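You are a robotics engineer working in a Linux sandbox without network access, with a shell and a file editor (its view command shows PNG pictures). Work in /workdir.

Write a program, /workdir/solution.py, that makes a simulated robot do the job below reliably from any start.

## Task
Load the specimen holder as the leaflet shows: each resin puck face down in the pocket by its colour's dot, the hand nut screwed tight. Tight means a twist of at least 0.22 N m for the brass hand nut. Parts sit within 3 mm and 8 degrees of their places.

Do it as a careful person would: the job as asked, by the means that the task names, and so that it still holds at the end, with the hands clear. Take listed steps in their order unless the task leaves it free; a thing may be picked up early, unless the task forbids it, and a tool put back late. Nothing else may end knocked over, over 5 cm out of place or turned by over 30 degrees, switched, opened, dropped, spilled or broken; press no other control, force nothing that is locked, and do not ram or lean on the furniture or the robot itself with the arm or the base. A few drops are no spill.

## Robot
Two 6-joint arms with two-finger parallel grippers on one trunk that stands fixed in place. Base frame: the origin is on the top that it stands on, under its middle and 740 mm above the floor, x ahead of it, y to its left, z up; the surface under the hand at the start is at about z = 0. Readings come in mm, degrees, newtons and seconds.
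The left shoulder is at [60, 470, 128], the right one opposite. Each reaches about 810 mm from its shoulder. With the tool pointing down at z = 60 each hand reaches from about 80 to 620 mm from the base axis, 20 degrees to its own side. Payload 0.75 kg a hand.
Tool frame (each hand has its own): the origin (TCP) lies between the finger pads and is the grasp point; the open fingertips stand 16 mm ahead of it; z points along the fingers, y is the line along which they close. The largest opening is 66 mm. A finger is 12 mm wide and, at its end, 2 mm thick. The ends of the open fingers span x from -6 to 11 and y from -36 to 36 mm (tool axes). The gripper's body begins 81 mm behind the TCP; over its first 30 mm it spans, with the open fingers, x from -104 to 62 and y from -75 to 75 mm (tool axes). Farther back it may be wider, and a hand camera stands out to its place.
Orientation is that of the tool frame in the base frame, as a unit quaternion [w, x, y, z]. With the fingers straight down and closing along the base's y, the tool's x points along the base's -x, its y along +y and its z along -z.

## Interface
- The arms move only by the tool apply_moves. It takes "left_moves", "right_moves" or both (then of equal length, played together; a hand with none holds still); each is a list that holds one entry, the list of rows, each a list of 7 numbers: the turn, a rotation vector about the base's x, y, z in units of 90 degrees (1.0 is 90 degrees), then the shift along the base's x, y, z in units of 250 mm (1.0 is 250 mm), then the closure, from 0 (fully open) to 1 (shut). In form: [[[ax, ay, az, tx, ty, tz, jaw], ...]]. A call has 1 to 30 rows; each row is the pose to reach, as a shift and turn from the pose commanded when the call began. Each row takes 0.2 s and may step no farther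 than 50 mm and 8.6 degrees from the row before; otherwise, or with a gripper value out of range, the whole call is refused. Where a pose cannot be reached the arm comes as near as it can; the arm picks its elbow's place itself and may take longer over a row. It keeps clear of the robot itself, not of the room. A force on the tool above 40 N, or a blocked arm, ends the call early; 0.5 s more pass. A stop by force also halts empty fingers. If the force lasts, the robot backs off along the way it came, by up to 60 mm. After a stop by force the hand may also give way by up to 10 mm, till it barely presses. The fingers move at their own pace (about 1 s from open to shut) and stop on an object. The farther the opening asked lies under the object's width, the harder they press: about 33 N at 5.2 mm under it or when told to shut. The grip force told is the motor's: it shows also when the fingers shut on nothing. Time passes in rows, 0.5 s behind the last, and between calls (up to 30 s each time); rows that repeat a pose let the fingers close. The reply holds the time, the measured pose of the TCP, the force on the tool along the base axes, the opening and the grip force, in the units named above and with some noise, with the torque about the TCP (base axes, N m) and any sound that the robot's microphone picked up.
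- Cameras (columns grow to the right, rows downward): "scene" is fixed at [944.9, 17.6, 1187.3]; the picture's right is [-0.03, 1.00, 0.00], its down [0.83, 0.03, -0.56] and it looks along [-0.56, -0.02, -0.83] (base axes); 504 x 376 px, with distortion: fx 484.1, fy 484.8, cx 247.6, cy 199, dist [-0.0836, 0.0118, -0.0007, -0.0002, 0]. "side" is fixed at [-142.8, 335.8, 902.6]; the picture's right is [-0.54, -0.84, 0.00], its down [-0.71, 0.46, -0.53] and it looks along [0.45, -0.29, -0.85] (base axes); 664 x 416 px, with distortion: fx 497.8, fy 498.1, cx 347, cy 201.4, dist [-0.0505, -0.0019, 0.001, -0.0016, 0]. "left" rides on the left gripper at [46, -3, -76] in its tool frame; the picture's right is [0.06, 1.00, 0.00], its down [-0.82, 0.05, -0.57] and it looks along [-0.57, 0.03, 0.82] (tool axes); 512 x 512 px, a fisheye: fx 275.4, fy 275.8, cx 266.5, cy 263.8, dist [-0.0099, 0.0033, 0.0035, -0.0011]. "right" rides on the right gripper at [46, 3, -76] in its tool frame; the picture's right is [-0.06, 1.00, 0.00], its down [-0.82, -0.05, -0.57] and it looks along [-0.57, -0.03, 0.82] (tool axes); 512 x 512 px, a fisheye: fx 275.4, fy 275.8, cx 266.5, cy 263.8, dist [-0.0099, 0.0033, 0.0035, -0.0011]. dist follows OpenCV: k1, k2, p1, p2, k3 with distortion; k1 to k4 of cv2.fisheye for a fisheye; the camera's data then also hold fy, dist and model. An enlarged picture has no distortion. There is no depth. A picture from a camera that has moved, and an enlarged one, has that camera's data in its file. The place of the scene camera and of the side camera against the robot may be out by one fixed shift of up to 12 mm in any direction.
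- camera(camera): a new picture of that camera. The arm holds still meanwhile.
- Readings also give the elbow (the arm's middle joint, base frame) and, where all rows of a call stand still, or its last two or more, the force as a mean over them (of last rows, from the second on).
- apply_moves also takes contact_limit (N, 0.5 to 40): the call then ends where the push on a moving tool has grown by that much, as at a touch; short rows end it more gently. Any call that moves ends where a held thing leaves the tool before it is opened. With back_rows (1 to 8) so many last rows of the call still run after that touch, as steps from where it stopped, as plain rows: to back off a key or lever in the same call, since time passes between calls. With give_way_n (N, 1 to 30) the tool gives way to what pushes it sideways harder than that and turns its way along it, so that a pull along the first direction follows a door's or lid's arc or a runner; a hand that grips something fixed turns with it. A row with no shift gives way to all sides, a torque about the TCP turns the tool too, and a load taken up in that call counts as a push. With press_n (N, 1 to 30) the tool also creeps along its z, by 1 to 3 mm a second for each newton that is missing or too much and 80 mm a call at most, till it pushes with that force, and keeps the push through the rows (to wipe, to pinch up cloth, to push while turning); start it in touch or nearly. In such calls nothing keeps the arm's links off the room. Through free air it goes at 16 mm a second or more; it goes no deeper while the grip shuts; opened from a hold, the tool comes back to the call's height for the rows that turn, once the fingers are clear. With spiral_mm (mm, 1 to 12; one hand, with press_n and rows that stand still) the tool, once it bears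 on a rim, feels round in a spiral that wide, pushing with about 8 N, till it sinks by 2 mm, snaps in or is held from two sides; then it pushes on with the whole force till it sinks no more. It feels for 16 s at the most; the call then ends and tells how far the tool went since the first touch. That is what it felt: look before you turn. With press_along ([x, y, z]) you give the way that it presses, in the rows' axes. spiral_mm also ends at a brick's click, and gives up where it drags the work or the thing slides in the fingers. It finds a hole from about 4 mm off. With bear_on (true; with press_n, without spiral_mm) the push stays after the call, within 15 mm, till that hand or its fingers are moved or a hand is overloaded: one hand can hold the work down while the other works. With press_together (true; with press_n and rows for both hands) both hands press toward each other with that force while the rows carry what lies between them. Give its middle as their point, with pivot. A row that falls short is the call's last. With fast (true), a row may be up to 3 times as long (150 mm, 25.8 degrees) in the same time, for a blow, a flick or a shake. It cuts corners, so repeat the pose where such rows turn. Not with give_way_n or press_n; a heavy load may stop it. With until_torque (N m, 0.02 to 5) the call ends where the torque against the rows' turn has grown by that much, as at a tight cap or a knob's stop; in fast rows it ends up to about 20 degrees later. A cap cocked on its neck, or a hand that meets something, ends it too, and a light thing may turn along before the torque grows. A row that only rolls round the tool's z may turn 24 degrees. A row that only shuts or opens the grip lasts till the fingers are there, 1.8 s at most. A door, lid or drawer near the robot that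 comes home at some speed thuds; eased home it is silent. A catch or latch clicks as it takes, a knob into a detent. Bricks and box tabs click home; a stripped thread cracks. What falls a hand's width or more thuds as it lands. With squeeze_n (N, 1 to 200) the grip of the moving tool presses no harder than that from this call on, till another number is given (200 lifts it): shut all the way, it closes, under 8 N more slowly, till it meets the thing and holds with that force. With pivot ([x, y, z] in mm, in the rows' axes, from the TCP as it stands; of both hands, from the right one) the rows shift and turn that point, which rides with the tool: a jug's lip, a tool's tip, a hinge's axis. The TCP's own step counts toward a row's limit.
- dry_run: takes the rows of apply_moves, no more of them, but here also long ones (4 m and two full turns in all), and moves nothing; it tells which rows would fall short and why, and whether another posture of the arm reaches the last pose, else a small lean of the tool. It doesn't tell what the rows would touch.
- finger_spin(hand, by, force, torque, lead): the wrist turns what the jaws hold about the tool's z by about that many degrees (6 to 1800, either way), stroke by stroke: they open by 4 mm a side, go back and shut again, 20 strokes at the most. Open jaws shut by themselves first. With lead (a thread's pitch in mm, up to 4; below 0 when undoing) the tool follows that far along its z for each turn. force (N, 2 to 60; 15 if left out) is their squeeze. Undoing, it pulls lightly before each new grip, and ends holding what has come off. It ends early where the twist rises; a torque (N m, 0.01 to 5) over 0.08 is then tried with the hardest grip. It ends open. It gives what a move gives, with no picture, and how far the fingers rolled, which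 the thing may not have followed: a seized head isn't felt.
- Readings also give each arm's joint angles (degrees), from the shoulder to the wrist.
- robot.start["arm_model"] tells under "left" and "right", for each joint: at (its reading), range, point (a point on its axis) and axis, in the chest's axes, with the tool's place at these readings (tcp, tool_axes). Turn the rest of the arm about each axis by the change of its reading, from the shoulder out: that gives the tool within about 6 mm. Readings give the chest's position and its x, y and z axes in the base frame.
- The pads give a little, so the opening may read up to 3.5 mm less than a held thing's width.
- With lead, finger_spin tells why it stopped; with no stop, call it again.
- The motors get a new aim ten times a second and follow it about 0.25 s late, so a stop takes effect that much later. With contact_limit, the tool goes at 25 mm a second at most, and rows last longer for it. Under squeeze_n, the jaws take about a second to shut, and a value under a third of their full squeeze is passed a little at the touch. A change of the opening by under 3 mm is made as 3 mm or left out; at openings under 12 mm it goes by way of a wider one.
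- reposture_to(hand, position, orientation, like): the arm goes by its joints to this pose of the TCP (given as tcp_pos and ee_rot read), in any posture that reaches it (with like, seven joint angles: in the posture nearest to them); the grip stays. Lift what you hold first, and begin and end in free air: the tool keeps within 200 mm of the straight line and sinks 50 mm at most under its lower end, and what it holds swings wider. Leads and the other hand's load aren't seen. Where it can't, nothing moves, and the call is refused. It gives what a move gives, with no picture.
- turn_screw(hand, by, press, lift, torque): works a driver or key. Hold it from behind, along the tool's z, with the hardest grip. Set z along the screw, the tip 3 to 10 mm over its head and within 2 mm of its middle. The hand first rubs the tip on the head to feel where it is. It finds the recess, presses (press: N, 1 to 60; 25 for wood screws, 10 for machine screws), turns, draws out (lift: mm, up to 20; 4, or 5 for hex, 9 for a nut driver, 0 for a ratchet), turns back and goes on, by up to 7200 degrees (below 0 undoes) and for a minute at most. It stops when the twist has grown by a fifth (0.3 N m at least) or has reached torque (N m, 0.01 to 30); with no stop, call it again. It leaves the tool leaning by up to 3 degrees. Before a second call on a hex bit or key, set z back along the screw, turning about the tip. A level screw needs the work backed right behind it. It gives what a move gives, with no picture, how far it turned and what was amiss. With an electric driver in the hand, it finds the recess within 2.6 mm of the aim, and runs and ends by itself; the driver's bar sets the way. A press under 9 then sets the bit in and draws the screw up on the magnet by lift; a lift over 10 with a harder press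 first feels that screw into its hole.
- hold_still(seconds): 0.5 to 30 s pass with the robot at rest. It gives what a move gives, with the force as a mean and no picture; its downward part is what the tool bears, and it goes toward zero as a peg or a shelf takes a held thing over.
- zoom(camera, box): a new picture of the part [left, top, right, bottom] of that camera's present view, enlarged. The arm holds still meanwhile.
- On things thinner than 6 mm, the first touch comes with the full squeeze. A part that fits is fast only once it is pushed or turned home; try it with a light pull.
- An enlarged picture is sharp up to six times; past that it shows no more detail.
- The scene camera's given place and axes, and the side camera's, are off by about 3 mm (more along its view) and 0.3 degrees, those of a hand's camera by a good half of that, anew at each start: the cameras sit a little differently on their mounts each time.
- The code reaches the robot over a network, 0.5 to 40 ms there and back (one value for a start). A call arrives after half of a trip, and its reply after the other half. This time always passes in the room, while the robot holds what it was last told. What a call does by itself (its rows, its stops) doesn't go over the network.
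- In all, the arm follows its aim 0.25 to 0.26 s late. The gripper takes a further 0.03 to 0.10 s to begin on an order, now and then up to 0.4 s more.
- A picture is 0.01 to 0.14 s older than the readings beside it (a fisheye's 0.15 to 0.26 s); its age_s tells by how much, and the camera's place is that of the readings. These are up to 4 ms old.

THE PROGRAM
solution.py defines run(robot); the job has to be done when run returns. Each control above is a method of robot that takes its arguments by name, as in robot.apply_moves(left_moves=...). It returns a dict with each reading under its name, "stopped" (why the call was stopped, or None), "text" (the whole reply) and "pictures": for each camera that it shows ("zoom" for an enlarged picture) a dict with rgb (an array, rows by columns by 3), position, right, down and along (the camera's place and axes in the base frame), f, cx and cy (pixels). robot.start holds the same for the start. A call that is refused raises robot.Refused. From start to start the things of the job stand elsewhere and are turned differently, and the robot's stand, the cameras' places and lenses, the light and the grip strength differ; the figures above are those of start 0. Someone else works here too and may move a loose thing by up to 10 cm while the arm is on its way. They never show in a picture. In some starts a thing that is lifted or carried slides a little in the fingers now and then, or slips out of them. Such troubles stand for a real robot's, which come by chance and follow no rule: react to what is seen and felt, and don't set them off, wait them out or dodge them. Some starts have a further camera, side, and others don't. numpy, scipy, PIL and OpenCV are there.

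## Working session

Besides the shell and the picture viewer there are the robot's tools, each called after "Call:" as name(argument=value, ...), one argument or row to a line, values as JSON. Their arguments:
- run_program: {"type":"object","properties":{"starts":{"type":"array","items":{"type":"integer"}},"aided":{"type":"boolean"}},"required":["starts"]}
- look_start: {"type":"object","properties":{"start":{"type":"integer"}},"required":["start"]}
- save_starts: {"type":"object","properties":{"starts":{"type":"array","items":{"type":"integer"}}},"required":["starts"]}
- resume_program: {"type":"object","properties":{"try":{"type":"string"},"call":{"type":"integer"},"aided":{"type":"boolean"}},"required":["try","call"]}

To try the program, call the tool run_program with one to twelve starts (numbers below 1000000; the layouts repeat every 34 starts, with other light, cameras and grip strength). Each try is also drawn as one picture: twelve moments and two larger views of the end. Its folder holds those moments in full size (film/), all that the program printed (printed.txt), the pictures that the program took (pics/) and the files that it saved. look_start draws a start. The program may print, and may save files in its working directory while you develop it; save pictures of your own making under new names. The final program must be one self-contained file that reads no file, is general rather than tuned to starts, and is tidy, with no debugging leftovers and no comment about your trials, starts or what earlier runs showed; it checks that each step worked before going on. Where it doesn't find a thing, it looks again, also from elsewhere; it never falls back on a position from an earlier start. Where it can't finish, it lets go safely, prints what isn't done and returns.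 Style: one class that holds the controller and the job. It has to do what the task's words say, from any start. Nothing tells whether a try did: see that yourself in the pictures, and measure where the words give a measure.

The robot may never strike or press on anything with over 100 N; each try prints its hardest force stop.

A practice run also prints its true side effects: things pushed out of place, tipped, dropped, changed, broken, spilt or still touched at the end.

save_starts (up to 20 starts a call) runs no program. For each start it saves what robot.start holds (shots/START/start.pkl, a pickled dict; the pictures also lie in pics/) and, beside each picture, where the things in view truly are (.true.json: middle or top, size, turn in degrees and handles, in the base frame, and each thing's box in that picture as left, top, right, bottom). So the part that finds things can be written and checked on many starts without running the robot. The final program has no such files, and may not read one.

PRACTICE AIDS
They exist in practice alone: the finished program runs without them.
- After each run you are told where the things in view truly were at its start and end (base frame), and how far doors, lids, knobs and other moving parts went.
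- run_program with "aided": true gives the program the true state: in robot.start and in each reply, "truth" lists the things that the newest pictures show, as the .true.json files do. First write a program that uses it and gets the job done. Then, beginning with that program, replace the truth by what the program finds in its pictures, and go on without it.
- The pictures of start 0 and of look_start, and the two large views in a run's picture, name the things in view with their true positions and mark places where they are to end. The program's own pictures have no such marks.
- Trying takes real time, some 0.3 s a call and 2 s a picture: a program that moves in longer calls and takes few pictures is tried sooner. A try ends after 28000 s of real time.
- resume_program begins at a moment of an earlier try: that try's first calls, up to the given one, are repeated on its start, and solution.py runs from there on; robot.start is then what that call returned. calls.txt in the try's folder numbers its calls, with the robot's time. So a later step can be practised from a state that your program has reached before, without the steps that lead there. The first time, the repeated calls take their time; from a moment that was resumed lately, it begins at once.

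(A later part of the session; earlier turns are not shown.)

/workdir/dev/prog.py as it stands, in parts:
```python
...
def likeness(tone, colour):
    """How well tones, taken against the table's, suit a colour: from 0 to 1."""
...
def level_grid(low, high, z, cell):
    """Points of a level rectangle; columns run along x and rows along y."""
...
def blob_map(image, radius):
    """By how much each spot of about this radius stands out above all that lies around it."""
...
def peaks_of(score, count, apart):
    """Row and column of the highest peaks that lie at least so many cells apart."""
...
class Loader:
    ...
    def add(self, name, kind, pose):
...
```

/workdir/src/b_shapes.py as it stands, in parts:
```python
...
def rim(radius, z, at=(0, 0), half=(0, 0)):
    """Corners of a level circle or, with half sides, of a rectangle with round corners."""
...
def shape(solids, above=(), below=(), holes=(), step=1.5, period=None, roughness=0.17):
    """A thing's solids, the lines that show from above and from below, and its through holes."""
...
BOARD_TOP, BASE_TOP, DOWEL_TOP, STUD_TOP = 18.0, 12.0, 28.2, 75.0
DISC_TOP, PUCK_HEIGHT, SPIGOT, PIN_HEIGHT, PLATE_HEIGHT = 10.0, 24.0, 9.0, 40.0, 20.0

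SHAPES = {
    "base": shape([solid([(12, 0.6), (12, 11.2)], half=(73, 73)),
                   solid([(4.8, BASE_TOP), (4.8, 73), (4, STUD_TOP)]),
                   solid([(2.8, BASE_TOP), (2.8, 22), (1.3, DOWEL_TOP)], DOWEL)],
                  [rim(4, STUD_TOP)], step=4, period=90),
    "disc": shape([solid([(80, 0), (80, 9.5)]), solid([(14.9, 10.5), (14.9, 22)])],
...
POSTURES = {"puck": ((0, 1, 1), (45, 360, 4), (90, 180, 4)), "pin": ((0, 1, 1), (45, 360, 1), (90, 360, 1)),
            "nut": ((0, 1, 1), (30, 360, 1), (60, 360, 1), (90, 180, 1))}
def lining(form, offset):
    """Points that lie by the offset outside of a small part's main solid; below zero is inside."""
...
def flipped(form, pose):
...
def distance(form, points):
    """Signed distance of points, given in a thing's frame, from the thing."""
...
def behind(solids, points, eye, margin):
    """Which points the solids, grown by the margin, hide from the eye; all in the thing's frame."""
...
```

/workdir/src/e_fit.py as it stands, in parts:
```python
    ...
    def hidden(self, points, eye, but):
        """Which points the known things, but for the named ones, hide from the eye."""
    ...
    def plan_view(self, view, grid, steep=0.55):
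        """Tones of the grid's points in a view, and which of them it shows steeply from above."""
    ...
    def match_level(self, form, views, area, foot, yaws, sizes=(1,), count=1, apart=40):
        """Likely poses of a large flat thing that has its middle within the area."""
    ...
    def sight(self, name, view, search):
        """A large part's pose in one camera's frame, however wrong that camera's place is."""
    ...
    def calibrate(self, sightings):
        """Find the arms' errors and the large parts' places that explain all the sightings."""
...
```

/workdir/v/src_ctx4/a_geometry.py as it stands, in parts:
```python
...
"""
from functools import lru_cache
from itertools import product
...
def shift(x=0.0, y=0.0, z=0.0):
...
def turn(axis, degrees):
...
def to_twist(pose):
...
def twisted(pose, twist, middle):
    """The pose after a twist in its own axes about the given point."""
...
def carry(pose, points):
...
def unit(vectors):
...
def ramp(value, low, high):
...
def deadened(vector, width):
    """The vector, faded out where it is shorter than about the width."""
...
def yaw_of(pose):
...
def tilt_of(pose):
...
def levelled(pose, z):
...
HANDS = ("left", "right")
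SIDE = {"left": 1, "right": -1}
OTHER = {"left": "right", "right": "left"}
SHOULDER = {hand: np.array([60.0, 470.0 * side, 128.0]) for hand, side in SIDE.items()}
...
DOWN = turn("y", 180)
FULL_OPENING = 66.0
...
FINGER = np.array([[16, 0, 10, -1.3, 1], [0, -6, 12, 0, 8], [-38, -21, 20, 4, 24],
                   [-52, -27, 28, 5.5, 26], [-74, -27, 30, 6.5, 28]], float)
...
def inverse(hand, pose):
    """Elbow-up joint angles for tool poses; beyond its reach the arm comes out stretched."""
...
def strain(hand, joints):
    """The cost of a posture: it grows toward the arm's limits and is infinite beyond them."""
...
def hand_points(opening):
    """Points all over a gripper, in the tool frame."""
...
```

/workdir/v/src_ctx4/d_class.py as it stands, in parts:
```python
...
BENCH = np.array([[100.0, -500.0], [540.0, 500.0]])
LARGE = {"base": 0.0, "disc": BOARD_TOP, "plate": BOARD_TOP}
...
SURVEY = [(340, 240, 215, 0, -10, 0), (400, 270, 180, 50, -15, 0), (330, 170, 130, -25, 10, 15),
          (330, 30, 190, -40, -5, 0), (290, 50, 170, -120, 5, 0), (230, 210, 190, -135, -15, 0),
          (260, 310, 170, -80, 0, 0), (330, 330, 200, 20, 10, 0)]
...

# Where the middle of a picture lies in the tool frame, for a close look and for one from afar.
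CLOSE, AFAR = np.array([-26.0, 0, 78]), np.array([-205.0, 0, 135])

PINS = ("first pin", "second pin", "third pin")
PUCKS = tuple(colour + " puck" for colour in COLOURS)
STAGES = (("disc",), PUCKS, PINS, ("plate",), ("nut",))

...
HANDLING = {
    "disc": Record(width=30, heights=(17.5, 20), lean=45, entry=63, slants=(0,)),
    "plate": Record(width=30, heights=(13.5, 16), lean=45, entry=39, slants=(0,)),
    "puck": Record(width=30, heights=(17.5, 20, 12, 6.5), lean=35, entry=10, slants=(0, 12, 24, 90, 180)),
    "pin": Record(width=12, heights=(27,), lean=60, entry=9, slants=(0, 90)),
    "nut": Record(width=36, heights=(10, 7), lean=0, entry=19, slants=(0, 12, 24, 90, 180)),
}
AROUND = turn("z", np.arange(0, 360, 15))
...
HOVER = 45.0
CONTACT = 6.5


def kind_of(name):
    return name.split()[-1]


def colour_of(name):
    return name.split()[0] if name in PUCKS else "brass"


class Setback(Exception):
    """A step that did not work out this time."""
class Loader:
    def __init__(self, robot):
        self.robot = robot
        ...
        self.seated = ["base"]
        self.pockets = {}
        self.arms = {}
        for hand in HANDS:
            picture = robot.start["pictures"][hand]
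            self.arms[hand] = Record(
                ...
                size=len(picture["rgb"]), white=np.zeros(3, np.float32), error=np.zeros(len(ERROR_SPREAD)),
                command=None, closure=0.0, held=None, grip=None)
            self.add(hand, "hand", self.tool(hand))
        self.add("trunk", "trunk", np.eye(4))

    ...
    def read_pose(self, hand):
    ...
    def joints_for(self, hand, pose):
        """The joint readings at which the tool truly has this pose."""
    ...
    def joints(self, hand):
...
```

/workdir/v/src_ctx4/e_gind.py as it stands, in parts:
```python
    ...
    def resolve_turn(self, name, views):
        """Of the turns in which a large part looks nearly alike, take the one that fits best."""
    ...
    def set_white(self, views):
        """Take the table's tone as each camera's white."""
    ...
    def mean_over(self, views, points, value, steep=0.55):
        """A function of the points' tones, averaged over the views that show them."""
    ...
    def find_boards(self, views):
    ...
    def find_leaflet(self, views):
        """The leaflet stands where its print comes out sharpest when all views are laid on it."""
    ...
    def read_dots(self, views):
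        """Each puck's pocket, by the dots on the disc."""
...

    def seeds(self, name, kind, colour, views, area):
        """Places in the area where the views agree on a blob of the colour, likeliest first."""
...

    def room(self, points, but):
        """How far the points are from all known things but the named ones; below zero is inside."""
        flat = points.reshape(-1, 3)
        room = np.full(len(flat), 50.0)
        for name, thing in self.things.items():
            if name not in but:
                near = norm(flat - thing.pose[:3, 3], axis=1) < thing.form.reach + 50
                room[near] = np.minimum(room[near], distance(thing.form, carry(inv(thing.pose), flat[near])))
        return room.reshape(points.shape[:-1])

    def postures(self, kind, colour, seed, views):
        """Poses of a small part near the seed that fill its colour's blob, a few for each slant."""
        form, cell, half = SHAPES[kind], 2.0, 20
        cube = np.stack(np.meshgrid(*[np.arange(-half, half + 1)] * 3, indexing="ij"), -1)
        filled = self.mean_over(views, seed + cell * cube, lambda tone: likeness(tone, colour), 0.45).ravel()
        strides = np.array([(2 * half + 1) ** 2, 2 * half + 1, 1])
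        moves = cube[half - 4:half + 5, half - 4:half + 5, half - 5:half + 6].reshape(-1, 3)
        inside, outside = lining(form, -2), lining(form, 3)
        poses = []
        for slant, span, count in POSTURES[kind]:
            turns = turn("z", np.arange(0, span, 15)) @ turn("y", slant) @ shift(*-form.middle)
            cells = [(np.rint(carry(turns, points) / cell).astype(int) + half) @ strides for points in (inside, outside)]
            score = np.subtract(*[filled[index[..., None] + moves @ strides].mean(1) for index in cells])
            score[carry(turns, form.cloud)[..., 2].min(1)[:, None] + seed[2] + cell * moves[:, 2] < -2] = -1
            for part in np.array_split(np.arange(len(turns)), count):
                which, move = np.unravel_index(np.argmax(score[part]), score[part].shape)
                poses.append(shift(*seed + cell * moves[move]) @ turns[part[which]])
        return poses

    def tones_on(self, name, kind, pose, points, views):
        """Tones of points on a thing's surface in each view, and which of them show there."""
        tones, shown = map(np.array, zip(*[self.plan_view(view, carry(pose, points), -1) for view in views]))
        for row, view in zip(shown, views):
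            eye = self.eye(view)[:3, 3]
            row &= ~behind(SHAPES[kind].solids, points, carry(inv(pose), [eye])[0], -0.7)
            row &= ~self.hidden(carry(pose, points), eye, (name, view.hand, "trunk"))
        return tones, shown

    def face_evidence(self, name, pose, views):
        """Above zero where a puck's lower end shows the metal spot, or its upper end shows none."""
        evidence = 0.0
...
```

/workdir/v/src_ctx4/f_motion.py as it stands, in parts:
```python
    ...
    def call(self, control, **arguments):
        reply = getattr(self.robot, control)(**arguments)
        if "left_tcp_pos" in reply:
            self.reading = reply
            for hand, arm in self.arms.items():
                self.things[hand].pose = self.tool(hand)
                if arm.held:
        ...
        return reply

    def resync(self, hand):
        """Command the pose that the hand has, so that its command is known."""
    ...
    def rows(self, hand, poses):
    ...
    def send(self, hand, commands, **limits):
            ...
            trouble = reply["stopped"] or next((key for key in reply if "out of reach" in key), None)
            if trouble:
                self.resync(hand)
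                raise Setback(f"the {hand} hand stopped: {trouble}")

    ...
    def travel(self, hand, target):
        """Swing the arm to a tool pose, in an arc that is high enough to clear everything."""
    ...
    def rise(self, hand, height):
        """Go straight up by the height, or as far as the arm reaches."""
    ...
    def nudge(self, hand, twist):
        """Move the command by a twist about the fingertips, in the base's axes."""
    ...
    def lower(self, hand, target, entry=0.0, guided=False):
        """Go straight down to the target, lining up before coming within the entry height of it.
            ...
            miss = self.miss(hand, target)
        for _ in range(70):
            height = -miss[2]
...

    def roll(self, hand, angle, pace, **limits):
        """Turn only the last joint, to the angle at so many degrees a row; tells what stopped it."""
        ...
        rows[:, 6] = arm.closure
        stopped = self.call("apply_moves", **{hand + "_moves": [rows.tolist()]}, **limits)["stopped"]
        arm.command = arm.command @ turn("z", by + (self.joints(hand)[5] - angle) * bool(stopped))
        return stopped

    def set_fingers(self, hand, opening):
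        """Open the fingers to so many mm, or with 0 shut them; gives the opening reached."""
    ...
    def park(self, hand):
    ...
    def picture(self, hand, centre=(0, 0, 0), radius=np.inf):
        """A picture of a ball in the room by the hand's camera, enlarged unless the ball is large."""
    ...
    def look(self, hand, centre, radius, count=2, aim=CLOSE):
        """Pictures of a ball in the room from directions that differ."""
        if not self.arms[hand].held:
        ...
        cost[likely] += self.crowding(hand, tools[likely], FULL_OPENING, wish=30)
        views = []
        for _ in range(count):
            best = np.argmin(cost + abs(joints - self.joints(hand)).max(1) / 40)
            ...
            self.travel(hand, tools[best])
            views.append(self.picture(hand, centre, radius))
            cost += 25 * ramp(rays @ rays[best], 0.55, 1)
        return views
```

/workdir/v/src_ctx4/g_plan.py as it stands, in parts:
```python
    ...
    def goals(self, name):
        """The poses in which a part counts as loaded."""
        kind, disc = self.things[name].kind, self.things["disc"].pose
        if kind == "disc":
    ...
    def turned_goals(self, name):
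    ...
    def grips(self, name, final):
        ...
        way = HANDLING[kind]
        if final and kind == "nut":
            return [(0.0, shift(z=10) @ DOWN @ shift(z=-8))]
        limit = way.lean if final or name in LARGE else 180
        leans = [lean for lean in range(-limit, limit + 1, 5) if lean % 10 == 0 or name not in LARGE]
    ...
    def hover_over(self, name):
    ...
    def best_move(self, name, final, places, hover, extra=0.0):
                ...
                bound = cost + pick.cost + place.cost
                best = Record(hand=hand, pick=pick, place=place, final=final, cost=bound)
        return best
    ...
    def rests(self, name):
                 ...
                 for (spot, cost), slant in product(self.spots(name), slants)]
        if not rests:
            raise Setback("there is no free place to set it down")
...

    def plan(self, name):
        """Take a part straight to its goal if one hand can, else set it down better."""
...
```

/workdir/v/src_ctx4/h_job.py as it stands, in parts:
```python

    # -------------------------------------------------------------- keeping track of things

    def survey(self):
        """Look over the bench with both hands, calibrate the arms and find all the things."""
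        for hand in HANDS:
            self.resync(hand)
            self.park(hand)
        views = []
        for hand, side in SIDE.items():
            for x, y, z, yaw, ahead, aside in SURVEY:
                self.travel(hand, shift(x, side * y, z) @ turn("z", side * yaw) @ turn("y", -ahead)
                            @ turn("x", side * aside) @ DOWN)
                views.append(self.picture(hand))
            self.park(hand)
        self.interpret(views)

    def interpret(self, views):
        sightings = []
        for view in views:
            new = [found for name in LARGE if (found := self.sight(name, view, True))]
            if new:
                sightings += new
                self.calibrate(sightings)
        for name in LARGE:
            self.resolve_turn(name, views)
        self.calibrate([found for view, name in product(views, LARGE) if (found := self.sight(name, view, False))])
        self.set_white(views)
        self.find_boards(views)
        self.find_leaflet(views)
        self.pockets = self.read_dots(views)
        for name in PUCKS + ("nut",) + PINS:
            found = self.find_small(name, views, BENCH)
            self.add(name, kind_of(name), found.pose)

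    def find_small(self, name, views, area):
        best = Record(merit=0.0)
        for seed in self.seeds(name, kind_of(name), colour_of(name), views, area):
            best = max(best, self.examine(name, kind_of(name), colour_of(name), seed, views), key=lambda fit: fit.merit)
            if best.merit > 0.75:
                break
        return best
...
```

View /workdir/v/a.png

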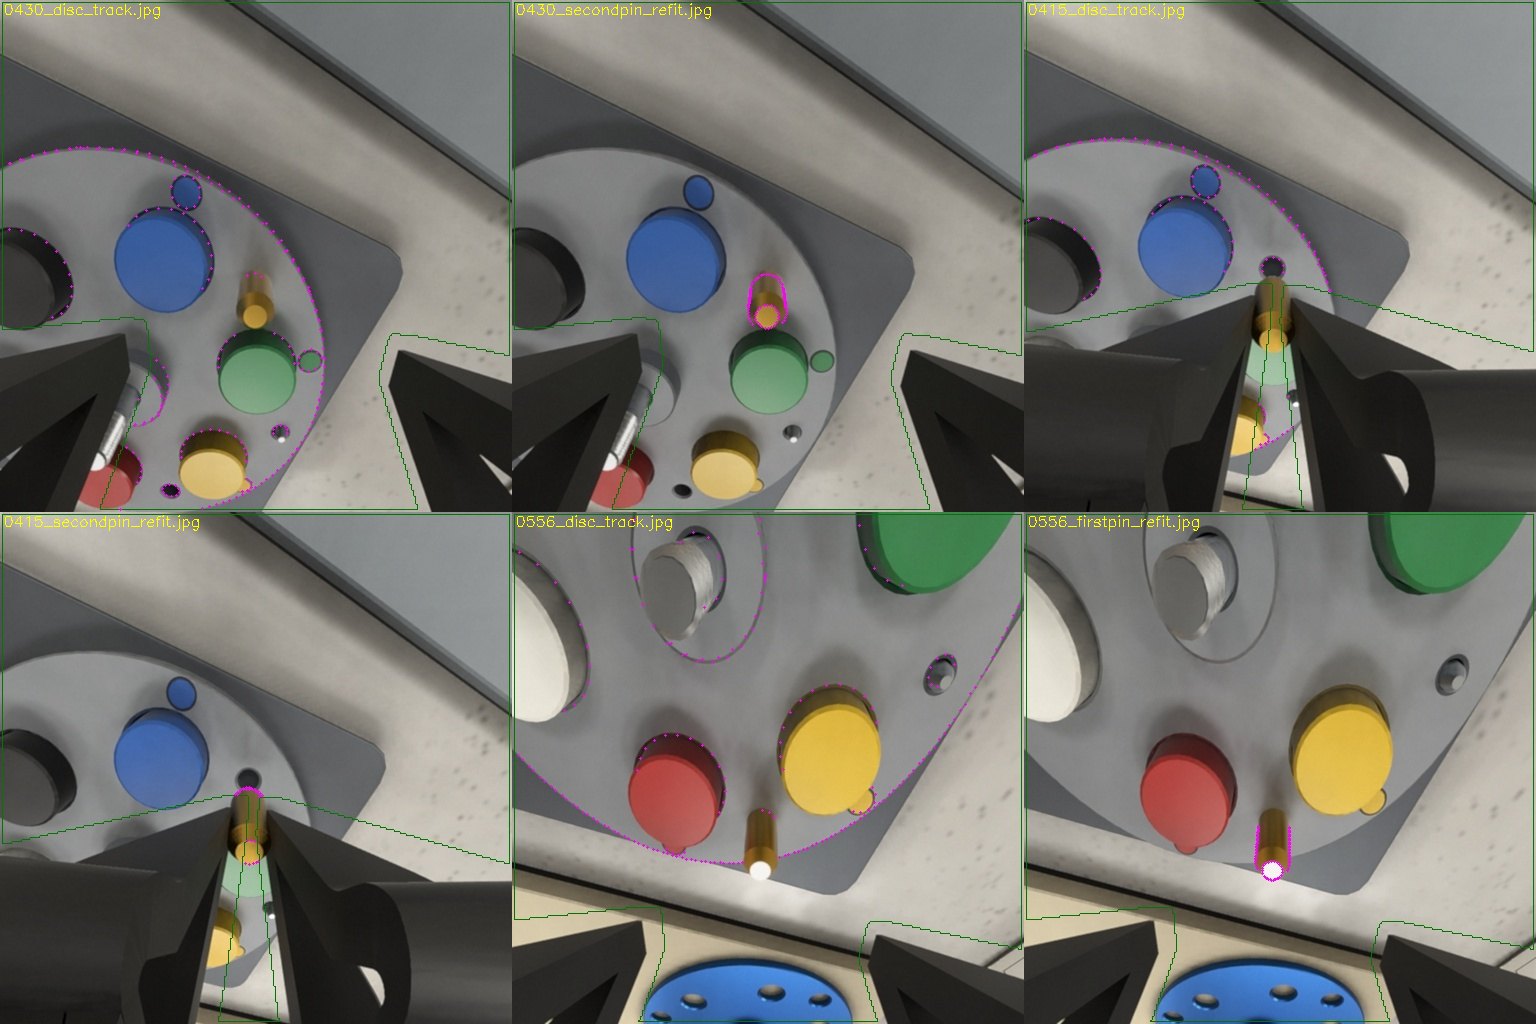

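```bash
cd /workdir; python3 - <<'E'
p='src/e_gind.py'; s=open(p).read()
a=s.index('    def seeds(self')
s=s[:a]+'''    def room(self, points, but):
        """How far the points are from all known things but the named ones; below zero is inside."""
        flat = points.reshape(-1, 3)
        room = np.full(len(flat), 50.0)
        for name, thing in self.things.items():
            if name not in but:
                near = norm(flat - thing.pose[:3, 3], axis=1) < thing.form.reach + 50
                room[near] = np.minimum(room[near], distance(thing.form, carry(inv(thing.pose), flat[near])))
        return room.reshape(points.shape[:-1])

    def tint(self, name, points, views):
        """How much the views show a small part's colour at the points."""
        return self.mean_over(views, points, lambda tone: likeness(tone, colour_of(name)), 0.45)

    def seeds(self, name, views, area):
        """Places in the area where the views agree on a blob of a part's colour, likeliest first."""
        cell = 3
        grid = np.array([level_grid(area[0] - 30, area[1] + 30, z, cell) for z in (6, 16, 26, 36, 48)])
        blobs = np.array([blob_map(level, form_of(name).solids[0].radius / cell) for level in self.tint(name, grid, views)])
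        blobs[((grid[..., :2] < area[0]) | (grid[..., :2] > area[1])).any(-1)] = 0
        likely = blobs > 0.03
        blobs[likely] *= self.room(grid[likely], [name]) > 4
        best, level = blobs.max(0), blobs.argmax(0)
        best *= best == cv2.dilate(best, np.ones((5, 5), np.uint8))
        return [grid[level[at]][at] for at in peaks_of(best, 6, 14 / cell) if best[at] > max(0.03, 0.4 * best.max())]

    def postures(self, name, seed, views):
        """Poses of a small part near the seed that fill its colour's blob, a few for each slant."""
        form, cell, half = form_of(name), 2.0, 20
        cube = np.stack(np.meshgrid(*[np.arange(-half, half + 1)] * 3, indexing="ij"), -1)
        filled = self.tint(name, seed + cell * cube, views).ravel()
        strides = np.array([(2 * half + 1) ** 2, 2 * half + 1, 1])
        moves = cube[half - 4:half + 5, half - 4:half + 5, half - 5:half + 6].reshape(-1, 3)
        inside, outside = lining(form, -2), lining(form, 3)
        poses = []
        for slant, span, count in POSTURES[kind_of(name)]:
            turns = turn("z", np.arange(0, span, 15)) @ turn("y", slant) @ shift(*-form.middle)
            cells = [(np.rint(carry(turns, points) / cell).astype(int) + half) @ strides for points in (inside, outside)]
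            score = np.subtract(*[filled[index[..., None] + moves @ strides].mean(1) for index in cells])
            score[carry(turns, form.cloud)[..., 2].min(1)[:, None] + seed[2] + cell * moves[:, 2] < -2] = -1
            for part in np.array_split(np.arange(len(turns)), count):
                which, move = np.unravel_index(np.argmax(score[part]), score[part].shape)
                poses.append(shift(*seed + cell * moves[move]) @ turns[part[which]])
        return poses

    def guesses(self, name, views, area):
        """Sets of poses that a small part may have: where it was, on a blob of its colour, under a ring."""
        form = form_of(name)
        if name in self.things:
            yield [self.things[name].pose]
        for seed in self.seeds(name, views, area):
            if facing := self.facing(views, seed):
                yield self.postures(name, seed, facing)
        for foot in (0, BOARD_TOP) if name not in PINS else ():
            for pose in self.match_level(form, views, area, foot, [0], count=12, apart=15):
                if self.merit(name, Record(pose=pose, quality=1.0), views) > 0.3:
                    yield [pose]

    def tones_on(self, name, pose, points, views):
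        """Tones of points on a part's surface in each view, and which of them show there."""
        tones, shown = map(np.array, zip(*[self.plan_view(view, carry(pose, points), -1) for view in views]))
        for row, view in zip(shown, views):
            eye = self.eye(view)[:3, 3]
            row &= ~behind(form_of(name).solids, points, carry(inv(pose), [eye])[0], -0.7)
            row &= ~self.hidden(carry(pose, points), eye, (name, view.hand, "trunk"))
        return tones, shown

    def face_evidence(self, name, pose, views):
        """Above zero where a puck's lower end shows the metal spot, or its upper end shows none."""
        evidence = 0.0
        for z, sense in ((0, 1), (PUCK_HEIGHT, -1)):
            points = np.vstack([rim(3, z)[::4], rim(11, z)[::4]])
            for view, tones, shown in zip(views, *self.tones_on(name, pose, points, views)):
                facing = -sense * unit(carry(inv(pose), [self.eye(view)[:3, 3]])[0] - [0, 0, z])[2]
                spot, ring = (tone[ok] for tone, ok in zip(np.split(tones, 2), np.split(shown, 2)))
                if facing > 0.25 and min(len(spot), len(ring)) > 4:
                    contrast = norm(np.median(spot, axis=0) - np.median(ring, axis=0))
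                    evidence += sense * facing ** 2 * (2 * ramp(contrast, 0.04, 0.14) - 1)
        return evidence

    def merit(self, name, found, views):
        """How well a fitted small part agrees with the edges and colours seen and with the other things."""
        core = carry(found.pose, lining(form_of(name), -3))
        overlap = np.mean((self.room(core, [name]) < -1) | (core[:, 2] < -1))
        if name in PINS:
            tones, shown = self.tones_on(name, found.pose, rim(3.9, 3.5)[::3], views)
            overlap += 0.3 * likeness(tones[shown], "brass").sum() / (shown.sum() + 3)
        return found.quality * ramp(self.tint(name, core, views).mean(), 0.08, 0.42) - overlap

    def examine(self, name, poses, views):
        """The best fit of a small part that starts from one of the poses, with its merit."""
        form = form_of(name)
        views = self.facing(views, carry(poses[0], [form.middle])[0])
        if len(views) < 2:
            return Record(merit=0.0)
        fits = [Record(pose=pose) for pose in poses]
        if name not in PUCKS:
            fits += [Record(pose=flipped(form, pose)) for pose in poses]
        for keep, spread, reaches in ((3, 4, (4, 3, 2)), (1, 2, (2.5, 2, 1.5, 1, 0.8))):
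            fits = [self.fit(name, form, fit.pose, views, spread * np.array([1, 1, 1, 5, 5, 0.01]), reaches, 0.6)
                    for fit in fits]
            for fit in fits:
                fit.merit = self.merit(name, fit, views)
            fits = sorted(fits, key=lambda fit: -fit.merit)[:keep]
        if name in PUCKS and self.face_evidence(name, fits[0].pose, views) < 0:
            fits[0].pose = flipped(form, fits[0].pose)
        return fits[0]

    def find_small(self, name, views, area):
        """The best fit of a small part within the area, with its merit."""
        best = Record(merit=0.0)
        for poses in self.guesses(name, views, area):
            best = max(best, self.examine(name, poses, views), key=lambda fit: fit.merit)
            if best.merit > 0.72:
                break
        return best

    def find_large(self, name, views, area):
        """Find a large part that has been moved or dropped; tells whether it was seen."""
        thing = self.things[name]
        if name in self.seated:
            feet, yaws, spread = [thing.pose[2, 3]], np.arange(-28, 29, 4), [4, 4, 1, 0.3, 0.3, 3]
        else:
            feet, yaws, spread = range(0, 55, 9), np.arange(0, 60, 5), [6, 6, 6, 6, 6, 3]
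        best = max((self.fit(name, thing.form, guess, views, spread, (8, 6, 5, 4, 3, 2, 1.5, 1)) for foot in feet
                    for guess in self.match_level(thing.form, views, area, foot, yaw_of(thing.pose) + yaws, count=2)),
                   key=lambda fit: fit.quality * min(fit.share, 0.5))
        if best.quality > 0.55:
            self.shift_thing(name, best.pose)
            if name not in self.seated:
                self.resolve_turn(name, views)
        return best.quality > 0.55
'''
open(p,'w').write(s)

p='src/d_class.py'; s=open(p).read()
s=s.replace('''def colour_of(name):''','''def form_of(name):
    return SHAPES[kind_of(name)]


def colour_of(name):''')
s=s.replace('''STAGES = (("disc",)''','''SMALL = PUCKS + ("nut",) + PINS
STAGES = (("disc",)''')
s=s.replace('"nut": Record(width=36, heights=(10, 7), lean=0, entry=19,','"nut": Record(width=36, heights=(10,), lean=35, entry=19,')
s=s.replace('''CONTACT = 6.5
''','''CONTACT = 6.5
TURNS_AT_A_PART = 10

# The nut's grip for screwing, the last joint's swing to each side, and the twists in N m at which
# a stroke stops, at which tightening ends, and from which on the nut counts as tight.
SCREW_GRIP = shift(z=10) @ DOWN @ shift(z=-8)
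STROKE = 135.0
STROKE_STOP, FULL_TWIST, TIGHT = 0.25, 0.4, 0.3
''')
s=s.replace('''        self.pockets = {}
''','''        self.pockets = {}
        self.turns = Counter()
        self.scans = 0
''')
s=s.replace("held=None, grip=None)","held=None, grip=None, source=None)")
s=s.replace('''self.add(hand, "hand", self.tool(hand))
        self.add("trunk", "trunk", np.eye(4))''','''self.add(hand, "hand", self.tool(hand))
        self.add("trunk", "trunk", np.eye(4))''')
open(p,'w').write(s)

p='src/a_geometry.py'; s=open(p).read()
s=s.replace("from functools import","from collections import Counter\nfrom contextlib import suppress\nfrom functools import")
open(p,'w').write(s)
p='src/b_shapes.py'; s=open(p).read()
s=s.replace('''PLATE_HEIGHT = 10.0, 24.0, 9.0, 40.0, 20.0
''','''PLATE_HEIGHT = 10.0, 24.0, 9.0, 40.0, 20.0
THREAD, PITCH = 9.0, 1.5
''')
open(p,'w').write(s)

p='src/f_motion.py'; s=open(p).read()
s=s.replace('''        reply = getattr(self.robot, control)(**arguments)
''','''        try:
            reply = getattr(self.robot, control)(**arguments)
        except self.robot.Refused as refusal:
            raise Setback(f"{control} was refused: {refusal}") from None
''')
s=s.replace('''            if trouble:
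                self.resync(hand)''','''            if trouble:
                arm.command = self.read_pose(hand)
                self.resync(hand)''')
a=s.index('        for _ in range(70):'); b=s.index('    def roll(self')
s=s[:a]+'''        touched = np.inf
        for _ in range(70):
            height = -miss[2]
            push = self.reading[hand + "_force"][2] * (height < entry + 12)
            if push > CONTACT and (touched - height < 0.6 or push > 2 * CONTACT):
                self.nudge(hand, np.array([0, 0, 6, 0, 0, 0]))
                return height
            if height < 1:
                break
            inside = height < entry - 1.5
            drop = min(0.6 * height + 0.4, 5 if inside else 3 if norm(miss[:2]) < 0.9 or height > entry + 9 else 1)
            drop, touched = (1.5, height) if push > CONTACT else (drop, np.inf)
            gain = 0.0 if guided and inside else 0.5
            self.nudge(hand, np.r_[gain * deadened(miss[:2], 0.35), -drop, 0.3 * deadened(miss[3:], 0.6)])
            miss = self.miss(hand, target)
        return -miss[2]

'''+s[b:]
s=s.replace('''        stopped = self.call("apply_moves", **{hand + "_moves": [rows.tolist()]}, **limits)["stopped"]
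        arm.command = arm.command @ turn("z", by + (self.joints(hand)[5] - angle) * bool(stopped))
        return stopped''','''        stopped = self.call("apply_moves", **{hand + "_moves": [rows.tolist()]}, **limits)["stopped"]
        arm.command = self.read_pose(hand) if stopped else arm.command @ turn("z", by)
        return stopped''')
s=s.replace('''        """Pictures of a ball in the room from directions that differ."""''','''        """Yield pictures of a ball in the room from directions that differ."""''')
s=s.replace('''        views = []
        for _ in range(count):''','''        for _ in range(count):''')
s=s.replace('''            views.append(self.picture(hand, centre, radius))
            cost += 25 * ramp(rays @ rays[best], 0.55, 1)
        return views
''','''            yield self.picture(hand, centre, radius)
            cost += 25 * ramp(rays @ rays[best], 0.55, 1)

    def scan(self):
        """Wide pictures of the bench by both hands, each time from somewhat other places."""
        swing = 30 * np.sin(2 * self.scans)
        self.scans += 1
        views = []
        for hand, side in SIDE.items():
            self.park(OTHER[hand])
            self.set_fingers(hand, FULL_OPENING)
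            for x, y, z, yaw, ahead, aside in SURVEY:
                tool = (shift(x - abs(swing), side * (y + swing), z + abs(swing)) @ turn("z", side * (yaw + swing))
                        @ turn("y", -ahead) @ turn("x", side * aside) @ DOWN)
                if np.isfinite(strain(hand, self.joints_for(hand, tool))):
                    self.travel(hand, tool)
                    views.append(self.picture(hand))
            self.park(hand)
        return views
''')
open(p,'w').write(s)

p='src/g_plan.py'; s=open(p).read()
s=s.replace('''        if final and kind == "nut":
            return [(0.0, shift(z=10) @ DOWN @ shift(z=-8))]
''','')
s=s.replace('kind, disc = self.things[name].kind, self.things["disc"].pose','kind, disc = kind_of(name), self.things["disc"].pose')
s=s.replace("best = Record(hand=hand, pick=pick, place=place, final=final, cost=bound)","best = Record(hand=hand, pick=pick, place=place, final=final, cost=bound)")
a=s.index('        if not rests:'); b=s.index('    def plan(self')
s=s[:a]+'''        rests += [((arm.source @ AROUND), 0.0) for arm in self.arms.values() if arm.held == name and name in LARGE]
        if not rests:
            raise Setback("there is no free place to set it down")
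        return np.concatenate([poses for poses, _ in rests]), np.repeat([cost for _, cost in rests], len(AROUND))

'''+s[b:]
open(p,'w').write(s)

open('src/h_job.py','w').write('''
    # -------------------------------------------------------------- keeping track of things

    def survey(self):
        """Look over the bench with both hands, calibrate the arms and find all the things."""
        for hand in HANDS:
            self.resync(hand)
        for _ in range(3):
            views = self.scan()
            if self.find_holder_parts(views):
                self.set_white(views)
                self.pockets = self.read_dots(views)
                self.find_loose_things(views)
                return
            for name in LARGE:
                self.things.pop(name, None)
        raise Setback("the levelling plate, the disc and the pressure plate are not all to be seen")

    def find_holder_parts(self, views):
        """Find the large parts and calibrate the arms by them; tells whether that went well."""
        sightings = []
        for view in views:
            new = [found for name in LARGE if (found := self.sight(name, view, True))]
            if new:
                sightings += new
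                self.calibrate(sightings)
        if any(name not in self.things for name in LARGE):
            return False
        for name in LARGE:
            self.resolve_turn(name, views)
        sightings = [found for view, name in product(views, LARGE) if (found := self.sight(name, view, False))]
        counts = Counter(key for found in sightings for key in (found.name, found.view.hand))
        if min(counts[name] for name in LARGE) < 2 or min(counts[hand] for hand in HANDS) < 5:
            return False
        self.calibrate(sightings)
        return True

    def find_loose_things(self, views):
        """Bring the places of the boards, the leaflet and the small parts not yet loaded up to date."""
        self.find_boards(views)
        self.find_leaflet(views)
        for name in SMALL:
            if name in self.things and name not in self.seated:
                if self.examine(name, [self.things[name].pose], views).merit < 0.55:
                    del self.things[name]
        for name in SMALL:
            if name not in self.things and (found := self.find_small(name, views, BENCH)).merit > 0.35:
                self.add(name, kind_of(name), found.pose)

    def review(self):
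        """Look over the bench anew, as things may have been moved or dropped."""
        views = self.scan()
        for name in LARGE:
            if (name == self.anchor() or name not in self.seated) and not self.track(name, views):
                self.find_large(name, views, BENCH)
        self.find_loose_things(views)

    def middle(self, name):
        thing = self.things[name]
        return carry(thing.pose, [thing.form.middle])[0]

    def nearer_hand(self, point):
        return min(HANDS, key=lambda hand: norm(point - SHOULDER[hand]))

    def shift_thing(self, name, pose):
        """Give a thing a new pose; what is loaded moves with the holder."""
        change = pose @ inv(self.things[name].pose)
        for other in self.seated if name in self.seated else [name]:
            self.things[other].pose = change @ self.things[other].pose

    def anchor(self):
        """The uppermost large part of the holder."""
        return [name for name in self.seated if name in LARGE][-1]

    def track(self, name, views):
        """Refit a large part; tells whether the views show it about where it was."""
        thing = self.things[name]
        if name in self.seated:
            pose, spread = levelled(thing.pose, thing.pose[2, 3]), [3, 3, 1, 0.3, 0.3, 2]
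        else:
            pose, spread = thing.pose, [3, 3, 2, 1.5, 1.5, 2]
        found = self.fit(name, thing.form, pose, views, spread, (5, 4, 3, 2, 1.5, 1))
        if found.quality > 0.55:
            self.shift_thing(name, found.pose)
        return found.quality > 0.55

    def look_over(self, name):
        """Two pictures of the whole of a large part."""
        hand = self.nearer_hand(self.middle(name))
        self.park(OTHER[hand])
        views = list(self.look(hand, self.middle(name), 110, aim=WIDER))
        if not self.track(name, views):
            raise Setback(f"the {name} is no longer where it was")
        return views

    def locate(self, name):
        """Look closely at a part to find just how it lies; gives the pictures."""
        if name not in self.things:
            raise Setback("it is not to be seen")
        if name in LARGE:
            return self.look_over(name)
        thing, centre = self.things[name], self.middle(name)
        hand = self.nearer_hand(centre)
        self.park(OTHER[hand])
        views = []
        for view in self.look(hand, centre, 50, 4):
            views.append(view)
            if len(views) >= (2 if tilt_of(thing.pose) < 10 else 3):
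                found = self.find_small(name, views, centre[:2] + np.array([[-25], [25]]))
                if found.merit > (0.5 if len(views) == 4 else 0.65):
                    thing.pose = found.pose
                    return views
        raise Setback("it is no longer where it was")

    def refit(self, name, pose, views, spread, lean):
        """Fit a part that is within about the spread and the lean of the pose."""
        spin = lean if name in LARGE else 0.01
        return self.fit(name, form_of(name), pose, views, [spread] * 3 + [lean, lean, spin], (4, 3, 2, 1.5, 1, 0.8), 0.3)

    # -------------------------------------------------------------- taking and putting

    def holder_of(self, name):
        return next((hand for hand, arm in self.arms.items() if arm.held == name), None)

    def has_grip(self, hand, name):
        return -5 < self.reading[hand + "_opening"] - HANDLING[kind_of(name)].width < 2

    def shut_on(self, hand, name):
        self.set_fingers(hand, 0)
        if not self.has_grip(hand, name):
            raise Setback("the fingers did not close on it as they should")

    def pick(self, name, move):
        hand, arm, thing = move.hand, self.arms[move.hand], self.things[name]
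        self.park(OTHER[hand])
        self.set_fingers(hand, FULL_OPENING)
        self.travel(hand, shift(z=HOVER) @ move.pick.tool)
        view = self.picture(hand, self.middle(name), thing.form.solids[0].radius + 25)
        found = self.refit(name, thing.pose, [view], 1.0, 0.5)
        moved = found.pose[:3, 3] - thing.pose[:3, 3]
        if found.quality < 0.5 or norm(moved) > 6:
            raise Setback("it is no longer where it was")
        thing.pose = found.pose
        self.set_fingers(hand, move.pick.opening)
        if self.lower(hand, shift(*moved) @ move.pick.tool, entry=15) > 3.5:
            raise Setback("the fingers did not get down beside it")
        self.shut_on(hand, name)
        arm.held, arm.source, arm.grip = name, thing.pose, inv(self.tool(hand)) @ thing.pose
        arm.grip[1, 3] -= carry(arm.grip, [[0, 0, HANDLING[thing.kind].heights[0]]])[0, 1]
        on_stud = norm(thing.pose[:2, 3] - self.things["base"].pose[:2, 3]) < 10
        self.rise(hand, STUD_TOP + 20 - thing.pose[2, 3] if on_stud else HOVER)
        if not self.has_grip(hand, name):
            raise Setback("it slipped out of the fingers")

    def let_go(self, hand, opening):
        self.arms[hand].held = None
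        self.set_fingers(hand, opening)
        self.rise(hand, HOVER)

    def set_down(self, hand):
        """Put what a hand holds on a free place, as upright as the grip allows."""
        arm = self.arms[hand]
        places, costs = self.rests(arm.held)
        stance = self.stance(hand, arm.held, places @ inv(arm.grip), HOVER, [arm.held], costs)
        if not stance:
            raise Setback("the hand cannot set it down")
        self.travel(hand, shift(z=HOVER) @ stance.tool)
        self.lower(hand, shift(z=-2) @ stance.tool, entry=18, guided=True)
        self.let_go(hand, stance.opening)

    def gauge(self, hand, name):
        """Measure the holder and the part in the hand in the same pictures; false if the holder has moved."""
        arm, thing, anchor = self.arms[hand], self.things[name], self.anchor()
        watcher = OTHER[hand] if name in LARGE else hand
        if not self.has_grip(hand, name):
            raise Setback("it slipped out of the fingers")
        if name in LARGE:
            views = list(self.look(watcher, (self.middle(name) + self.middle(anchor)) / 2, 135, aim=AFAR))
        else:
            views = [self.picture(hand, self.middle(name) - [0, 0, 10], 65)]
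        if not self.track(anchor, views):
            centre = self.middle(anchor)
            views = list(self.look(watcher, centre, np.inf, aim=AFAR))
            if not (views and self.find_large(anchor, views, centre[:2] + np.array([[-130], [130]]))):
                raise Setback("the holder is not to be seen")
            return False
        found = self.refit(name, thing.pose, views, 2.0, 3.0)
        if found.quality < 0.65:
            tips = np.array([0, 0, FINGER[0, 0] - 4])
            slid = [shift(z=-sunk) @ twisted(self.tool(hand), np.array([0, 0, 0, 0, swung, 0]), tips) @ arm.grip
                    for sunk, swung in product((0, 4, 8), (0, -10, 10, -20, 20))]
            found = max((self.refit(name, pose, views, 2.0, 3.0) for pose in slid), key=lambda fit: fit.quality)
        if found.quality < 0.45:
            raise Setback("it does not sit in the fingers as it should")
        arm.grip, thing.pose = inv(self.tool(hand)) @ found.pose, found.pose
        return True

    def line_up(self, hand, name):
        """Bring the held part over its goal; gives the stance that puts it in."""
        arm, hover = self.arms[hand], self.hover_over(name)
        for _ in range(4):
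            stance = self.stance(hand, name, self.turned_goals(name) @ inv(arm.grip), hover)
            if not stance:
                break
            self.travel(hand, shift(z=hover) @ stance.tool)
            if self.gauge(hand, name):
                stance.tool = self.turned_goals(name)[stance.index] @ inv(arm.grip)
                miss = self.miss(hand, stance.tool)
                if norm(miss[:2]) < 10 and norm(miss[3:]) < 7:
                    return stance
        raise Setback("the hand cannot bring it over its place")

    def insert(self, hand, name):
        arm, entry = self.arms[hand], HANDLING[kind_of(name)].entry
        stance = self.line_up(hand, name)
        for _ in range(3):
            if name not in LARGE:
                self.lower(hand, shift(z=entry + 12) @ self.turned_goals(name)[stance.index] @ inv(arm.grip))
                if not self.gauge(hand, name):
                    break
            height = self.lower(hand, self.turned_goals(name)[stance.index] @ inv(arm.grip), entry, guided=True)
            if height < 3 + THREAD * (name == "nut"):
                return self.let_go(hand, stance.opening)
            self.rise(hand, entry + 24 - height)
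            if name in LARGE and not self.gauge(hand, name):
                break
        raise Setback("it does not go in")

    # -------------------------------------------------------------- the nut

    def tighten(self, hand):
        """Turn on in small steps till the twist is full; tells whether the nut is tight."""
        twist = 0.0
        for _ in range(7):
            self.roll(hand, inverse(hand, self.arms[hand].command)[5] + 3, 1)
            twist = self.reading[hand + "_wrist_torque"][2]
            if twist > FULL_TWIST:
                break
        return twist > TIGHT

    def screw_down(self):
        """Run the nut down the stud, stroke by stroke, till it is tight; gives the hand that did it."""
        nut, seat = self.things["nut"], self.goals("nut")[0]
        hand, opening = self.nearer_hand(seat[:3, 3]), HANDLING["nut"].width + 15
        self.park(OTHER[hand])
        self.set_fingers(hand, opening)
        height = nut.pose[2, 3] - seat[2, 3]
        target = shift(z=height) @ levelled(seat, seat[2, 3]) @ SCREW_GRIP
        target = target @ turn("z", -STROKE - self.joints_for(hand, target)[5])
        self.travel(hand, shift(z=28) @ target)
        self.lower(hand, target, entry=15)
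        for _ in range(int((THREAD + 6) / PITCH * 180 / STROKE)):
            self.shut_on(hand, "nut")
            stopped = self.roll(hand, STROKE, 9.5, until_torque=STROKE_STOP)
            if stopped and self.tighten(hand):
                self.set_fingers(hand, FULL_OPENING)
                self.resync(hand)
                self.rise(hand, HOVER)
                return hand
            target[:2, 3] = (target[:2, 3] + self.tool(hand)[:2, 3]) / 2
            target[2, 3] = max(target[2, 3] - PITCH * STROKE / 180, (seat @ SCREW_GRIP)[2, 3])
            self.set_fingers(hand, opening)
            self.roll(hand, -STROKE, 23)
            for _ in range(3):
                miss = self.miss(hand, target)
                if norm(miss[:2]) < 1.5 and abs(miss[2]) < 3:
                    break
                self.nudge(hand, 0.5 * miss)
        raise Setback("it does not get tight")

    # -------------------------------------------------------------- the job

    def height_in_place(self, name, views, height=0.0):
        """How far above its goal the views show a part; infinite unless it stands straight over it."""
        top = shift(z=form_of(name).cloud[:, 2].max())

        def offsets(pose):
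            return to_twist(inv(self.goals(name) @ top) @ pose @ top) * [1, 1, 1, 1, 1, name in LARGE]

        nearest = np.argmin(norm(offsets(self.things[name].pose)[:, [0, 1, 5]], axis=1))
        if norm(offsets(self.things[name].pose)[nearest, :2]) > 10:
            return np.inf
        self.track(self.anchor(), views)
        found = self.refit(name, shift(z=height) @ self.goals(name)[nearest], views, 2.0, 3.0)
        off = offsets(found.pose)[nearest]
        if (found.quality < 0.55 or norm(off[:2]) > 2.8 or norm(off[3:]) > 5
                or name in PUCKS and self.face_evidence(name, found.pose, views) < 0):
            return np.inf
        self.things[name].pose = shift(z=off[2] * (abs(off[2]) > 2.5)) @ self.goals(name)[nearest]
        return off[2]

    def confirm(self, name, views):
        """Count a part as loaded if the views show it in its place; the nut is screwed down first.

        Tells whether the part needs no more carrying.
        """
        if name == "nut":
            height = np.clip(self.things[name].pose[2, 3] - self.goals(name)[0][2, 3], 0, THREAD)
            if self.height_in_place(name, views, height) > THREAD + 4:
                return False
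            views = [self.picture(self.screw_down(), self.goals(name)[0][:3, 3], 90)]
        if abs(self.height_in_place(name, views)) < 2.5:
            self.seated.append(name)
        return name in self.seated or name == "nut"

    def inspect(self):
        """Check all pucks and pins before they are covered; what is amiss counts as loose again."""
        views = self.look_over("disc")
        for name in PUCKS + PINS:
            self.seated.remove(name)
            self.confirm(name, views)
        return all(name in self.seated for name in PUCKS + PINS)

    def work_on(self, name):
        """Take a part one step on: into its place, or into a posture from which it can go there."""
        hand = self.holder_of(name)
        if not hand:
            if name == "plate" and not self.turns[name] and not self.inspect():
                return
            if self.confirm(name, self.locate(name)):
                return
            move = self.plan(name)
            hand = move.hand
            self.pick(name, move)
            if not move.final:
                return self.set_down(hand)
        self.insert(hand, name)
        self.park(OTHER[hand])
        self.set_fingers(hand, FULL_OPENING)
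        self.confirm(name, [self.picture(hand, self.middle(name), 130 if name in LARGE else 70)])

    def withdraw(self):
        """Get both hands up from among the things; fingers that hold nothing open first."""
        for hand, arm in self.arms.items():
            if arm.held and not self.has_grip(hand, arm.held):
                arm.held = None
            if not arm.held and arm.closure == 1:
                self.set_fingers(hand, self.reading[hand + "_opening"] + 10)
            lowest = carry(self.tool(hand), hand_points(FULL_OPENING))[:, 2].min()
            if arm.held:
                lowest = min(lowest, carry(self.things[arm.held].pose, form_of(arm.held).cloud)[:, 2].min())
            if lowest < STUD_TOP + 10:
                self.rise(hand, STUD_TOP + 20 - lowest)

    def recover(self, name, again):
        """After a setback: try once more with the same grip, else put the part down and look anew."""
        self.withdraw()
        if self.holder_of(name) and again:
            self.set_down(self.holder_of(name))
        if not self.holder_of(name):
            self.review()

    def next_part(self):
        """What is in a hand, else of the first unfinished step the part least tried and most awry."""
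        for stage in STAGES:
            if loose := [name for name in stage if name not in self.seated]:
                return min(loose, key=lambda name: (not self.holder_of(name), self.turns[name] // 2,
                                                    -tilt_of(self.things[name].pose) if name in self.things else 1))

    def load(self):
        self.survey()
        while (name := self.next_part()) and self.turns[name] < TURNS_AT_A_PART:
            again = bool(self.holder_of(name))
            try:
                self.work_on(name)
            except Setback as setback:
                print(f"{name}: {setback}")
                with suppress(Setback):
                    self.recover(name, again)
            self.turns[name] += 1

    def finish(self):
        """Put down what is still held, clear the hands and tell what is not done."""
        for hand, arm in self.arms.items():
            with suppress(Setback):
                self.withdraw()
                if arm.held:
                    self.set_down(hand)
                self.park(hand)
        missing = [name for stage in STAGES for name in stage if name not in self.seated]
        print("Not done: " + ", ".join(missing) if missing else "The holder is loaded and the nut is tight.")


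def run(robot):
    loader = Loader(robot)
    try:
        loader.load()
    except Setback as setback:
        print(f"Stopped: {setback}")
    finally:
        loader.finish()
''')
p='src/d_class.py'; s=open(p).read()
s=s.replace('''# Where the middle of a picture lies in the tool frame, for a close look and for one from afar.
CLOSE, AFAR = np.array([-26.0, 0, 78]), np.array([-205.0, 0, 135])''','''# Where the middle of a picture lies in the tool frame: for a close look, a wider one and one from afar.
CLOSE, WIDER, AFAR = np.array([[-26.0, 0, 78], [-56, 0, 148], [-205, 0, 135]])''')
open(p,'w').write(s)
E
python3 tools/build.py; python3 -c "
import sys; sys.path.insert(0,'dev'); import prog"; cat dev/t10.py; ls v/*.pkl
```

```text
from off import *
ims=[]
for run in sys.argv[2:]:
    J,V=cached(run); t0=time.time()
    for a in J.arms.values(): a.white=np.zeros(3,np.float32)
    J.set_white(V); J.find_boards(V); t1=time.time(); J.find_leaflet(V); t2=time.time(); dots=J.read_dots(V)
    T={t['name']:t for t in truth(int(run[9:]))}
    print(run,'t %.1f %.1f'%(t1-t0,t2-t1),[int(v) for v in dots.values()],'leaf',J.things['leaflet'].pose[:2,3]-T['specimen holder leaflet']['centre'][:2]+[102,0],'boards',*[np.r_[J.things[h+' board'].pose[:2,3]-T[k+' specimen holder board']['centre'][:2],wrap(yaw_of(J.things[h+' board'].pose)-T[k+' specimen holder board']['yaw'],180)] for h,k in(('left','grey'),('right','beige'))])
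    TS=true_small(J,run)
    for name in list(COLOURS)+['nut','pin1','pin2','pin3']:
        kind='puck' if name in COLOURS else name[:3]; colour=name if kind=='puck' else 'brass'; t0=time.time()
        S=J.seeds(name,kind,colour,V,BENCH); t1=time.time(); F=[J.examine(name,kind,colour,s,V) for s in S]
        b=max(F,key=lambda f:f.merit); J.add(name,kind,b.pose); c=carry(b.pose,[[0,0,{'puck':12,'pin':20,'nut':8}[kind]]])[0]
        k,tc,tt=min([t for t in TS if t[0]==name.rstrip('123')],key=lambda t:norm(t[1]-c))
        print('  %-6s'%name,c-tc,'tilt %.0f/%d'%(tilt_of(b.pose),tt),'q',np.array([f.merit for f in F]),'t %.1f %.1f'%(t1-t0,time.time()-t1),'face %.1f'%J.face_evidence(name,b.pose,V) if kind=='puck' else '')
    pickle.dump((J.things,J.arms,J.reading,V),open(f'/workdir/v/{run}_all.pkl','wb'))
v/010_start1.pkl
v/010_start10.pkl
v/010_start10_all.pkl
v/010_start11.pkl
v/010_start11_all.pkl
v/010_start19.pkl
v/010_start19_all.pkl
v/010_start1_all.pkl
v/010_start22.pkl
v/010_start22_all.pkl
v/010_start29.pkl
v/010_start29_all.pkl
v/010_start31.pkl
v/010_start31_all.pkl
v/010_start33.pkl
v/010_start4.pkl
v/010_start4_all.pkl
v/010_start5.pkl
v/010_start5_all.pkl
v/010_start6.pkl
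v/010_start6_all.pkl
v/010_start9.pkl
v/010_start9_all.pkl
v/S_006_start3.pkl
v/S_009_start33.pkl
v/S_009_start7.pkl
v/S_009_start8.pkl
v/cal3.pkl
v/dims.pkl
```

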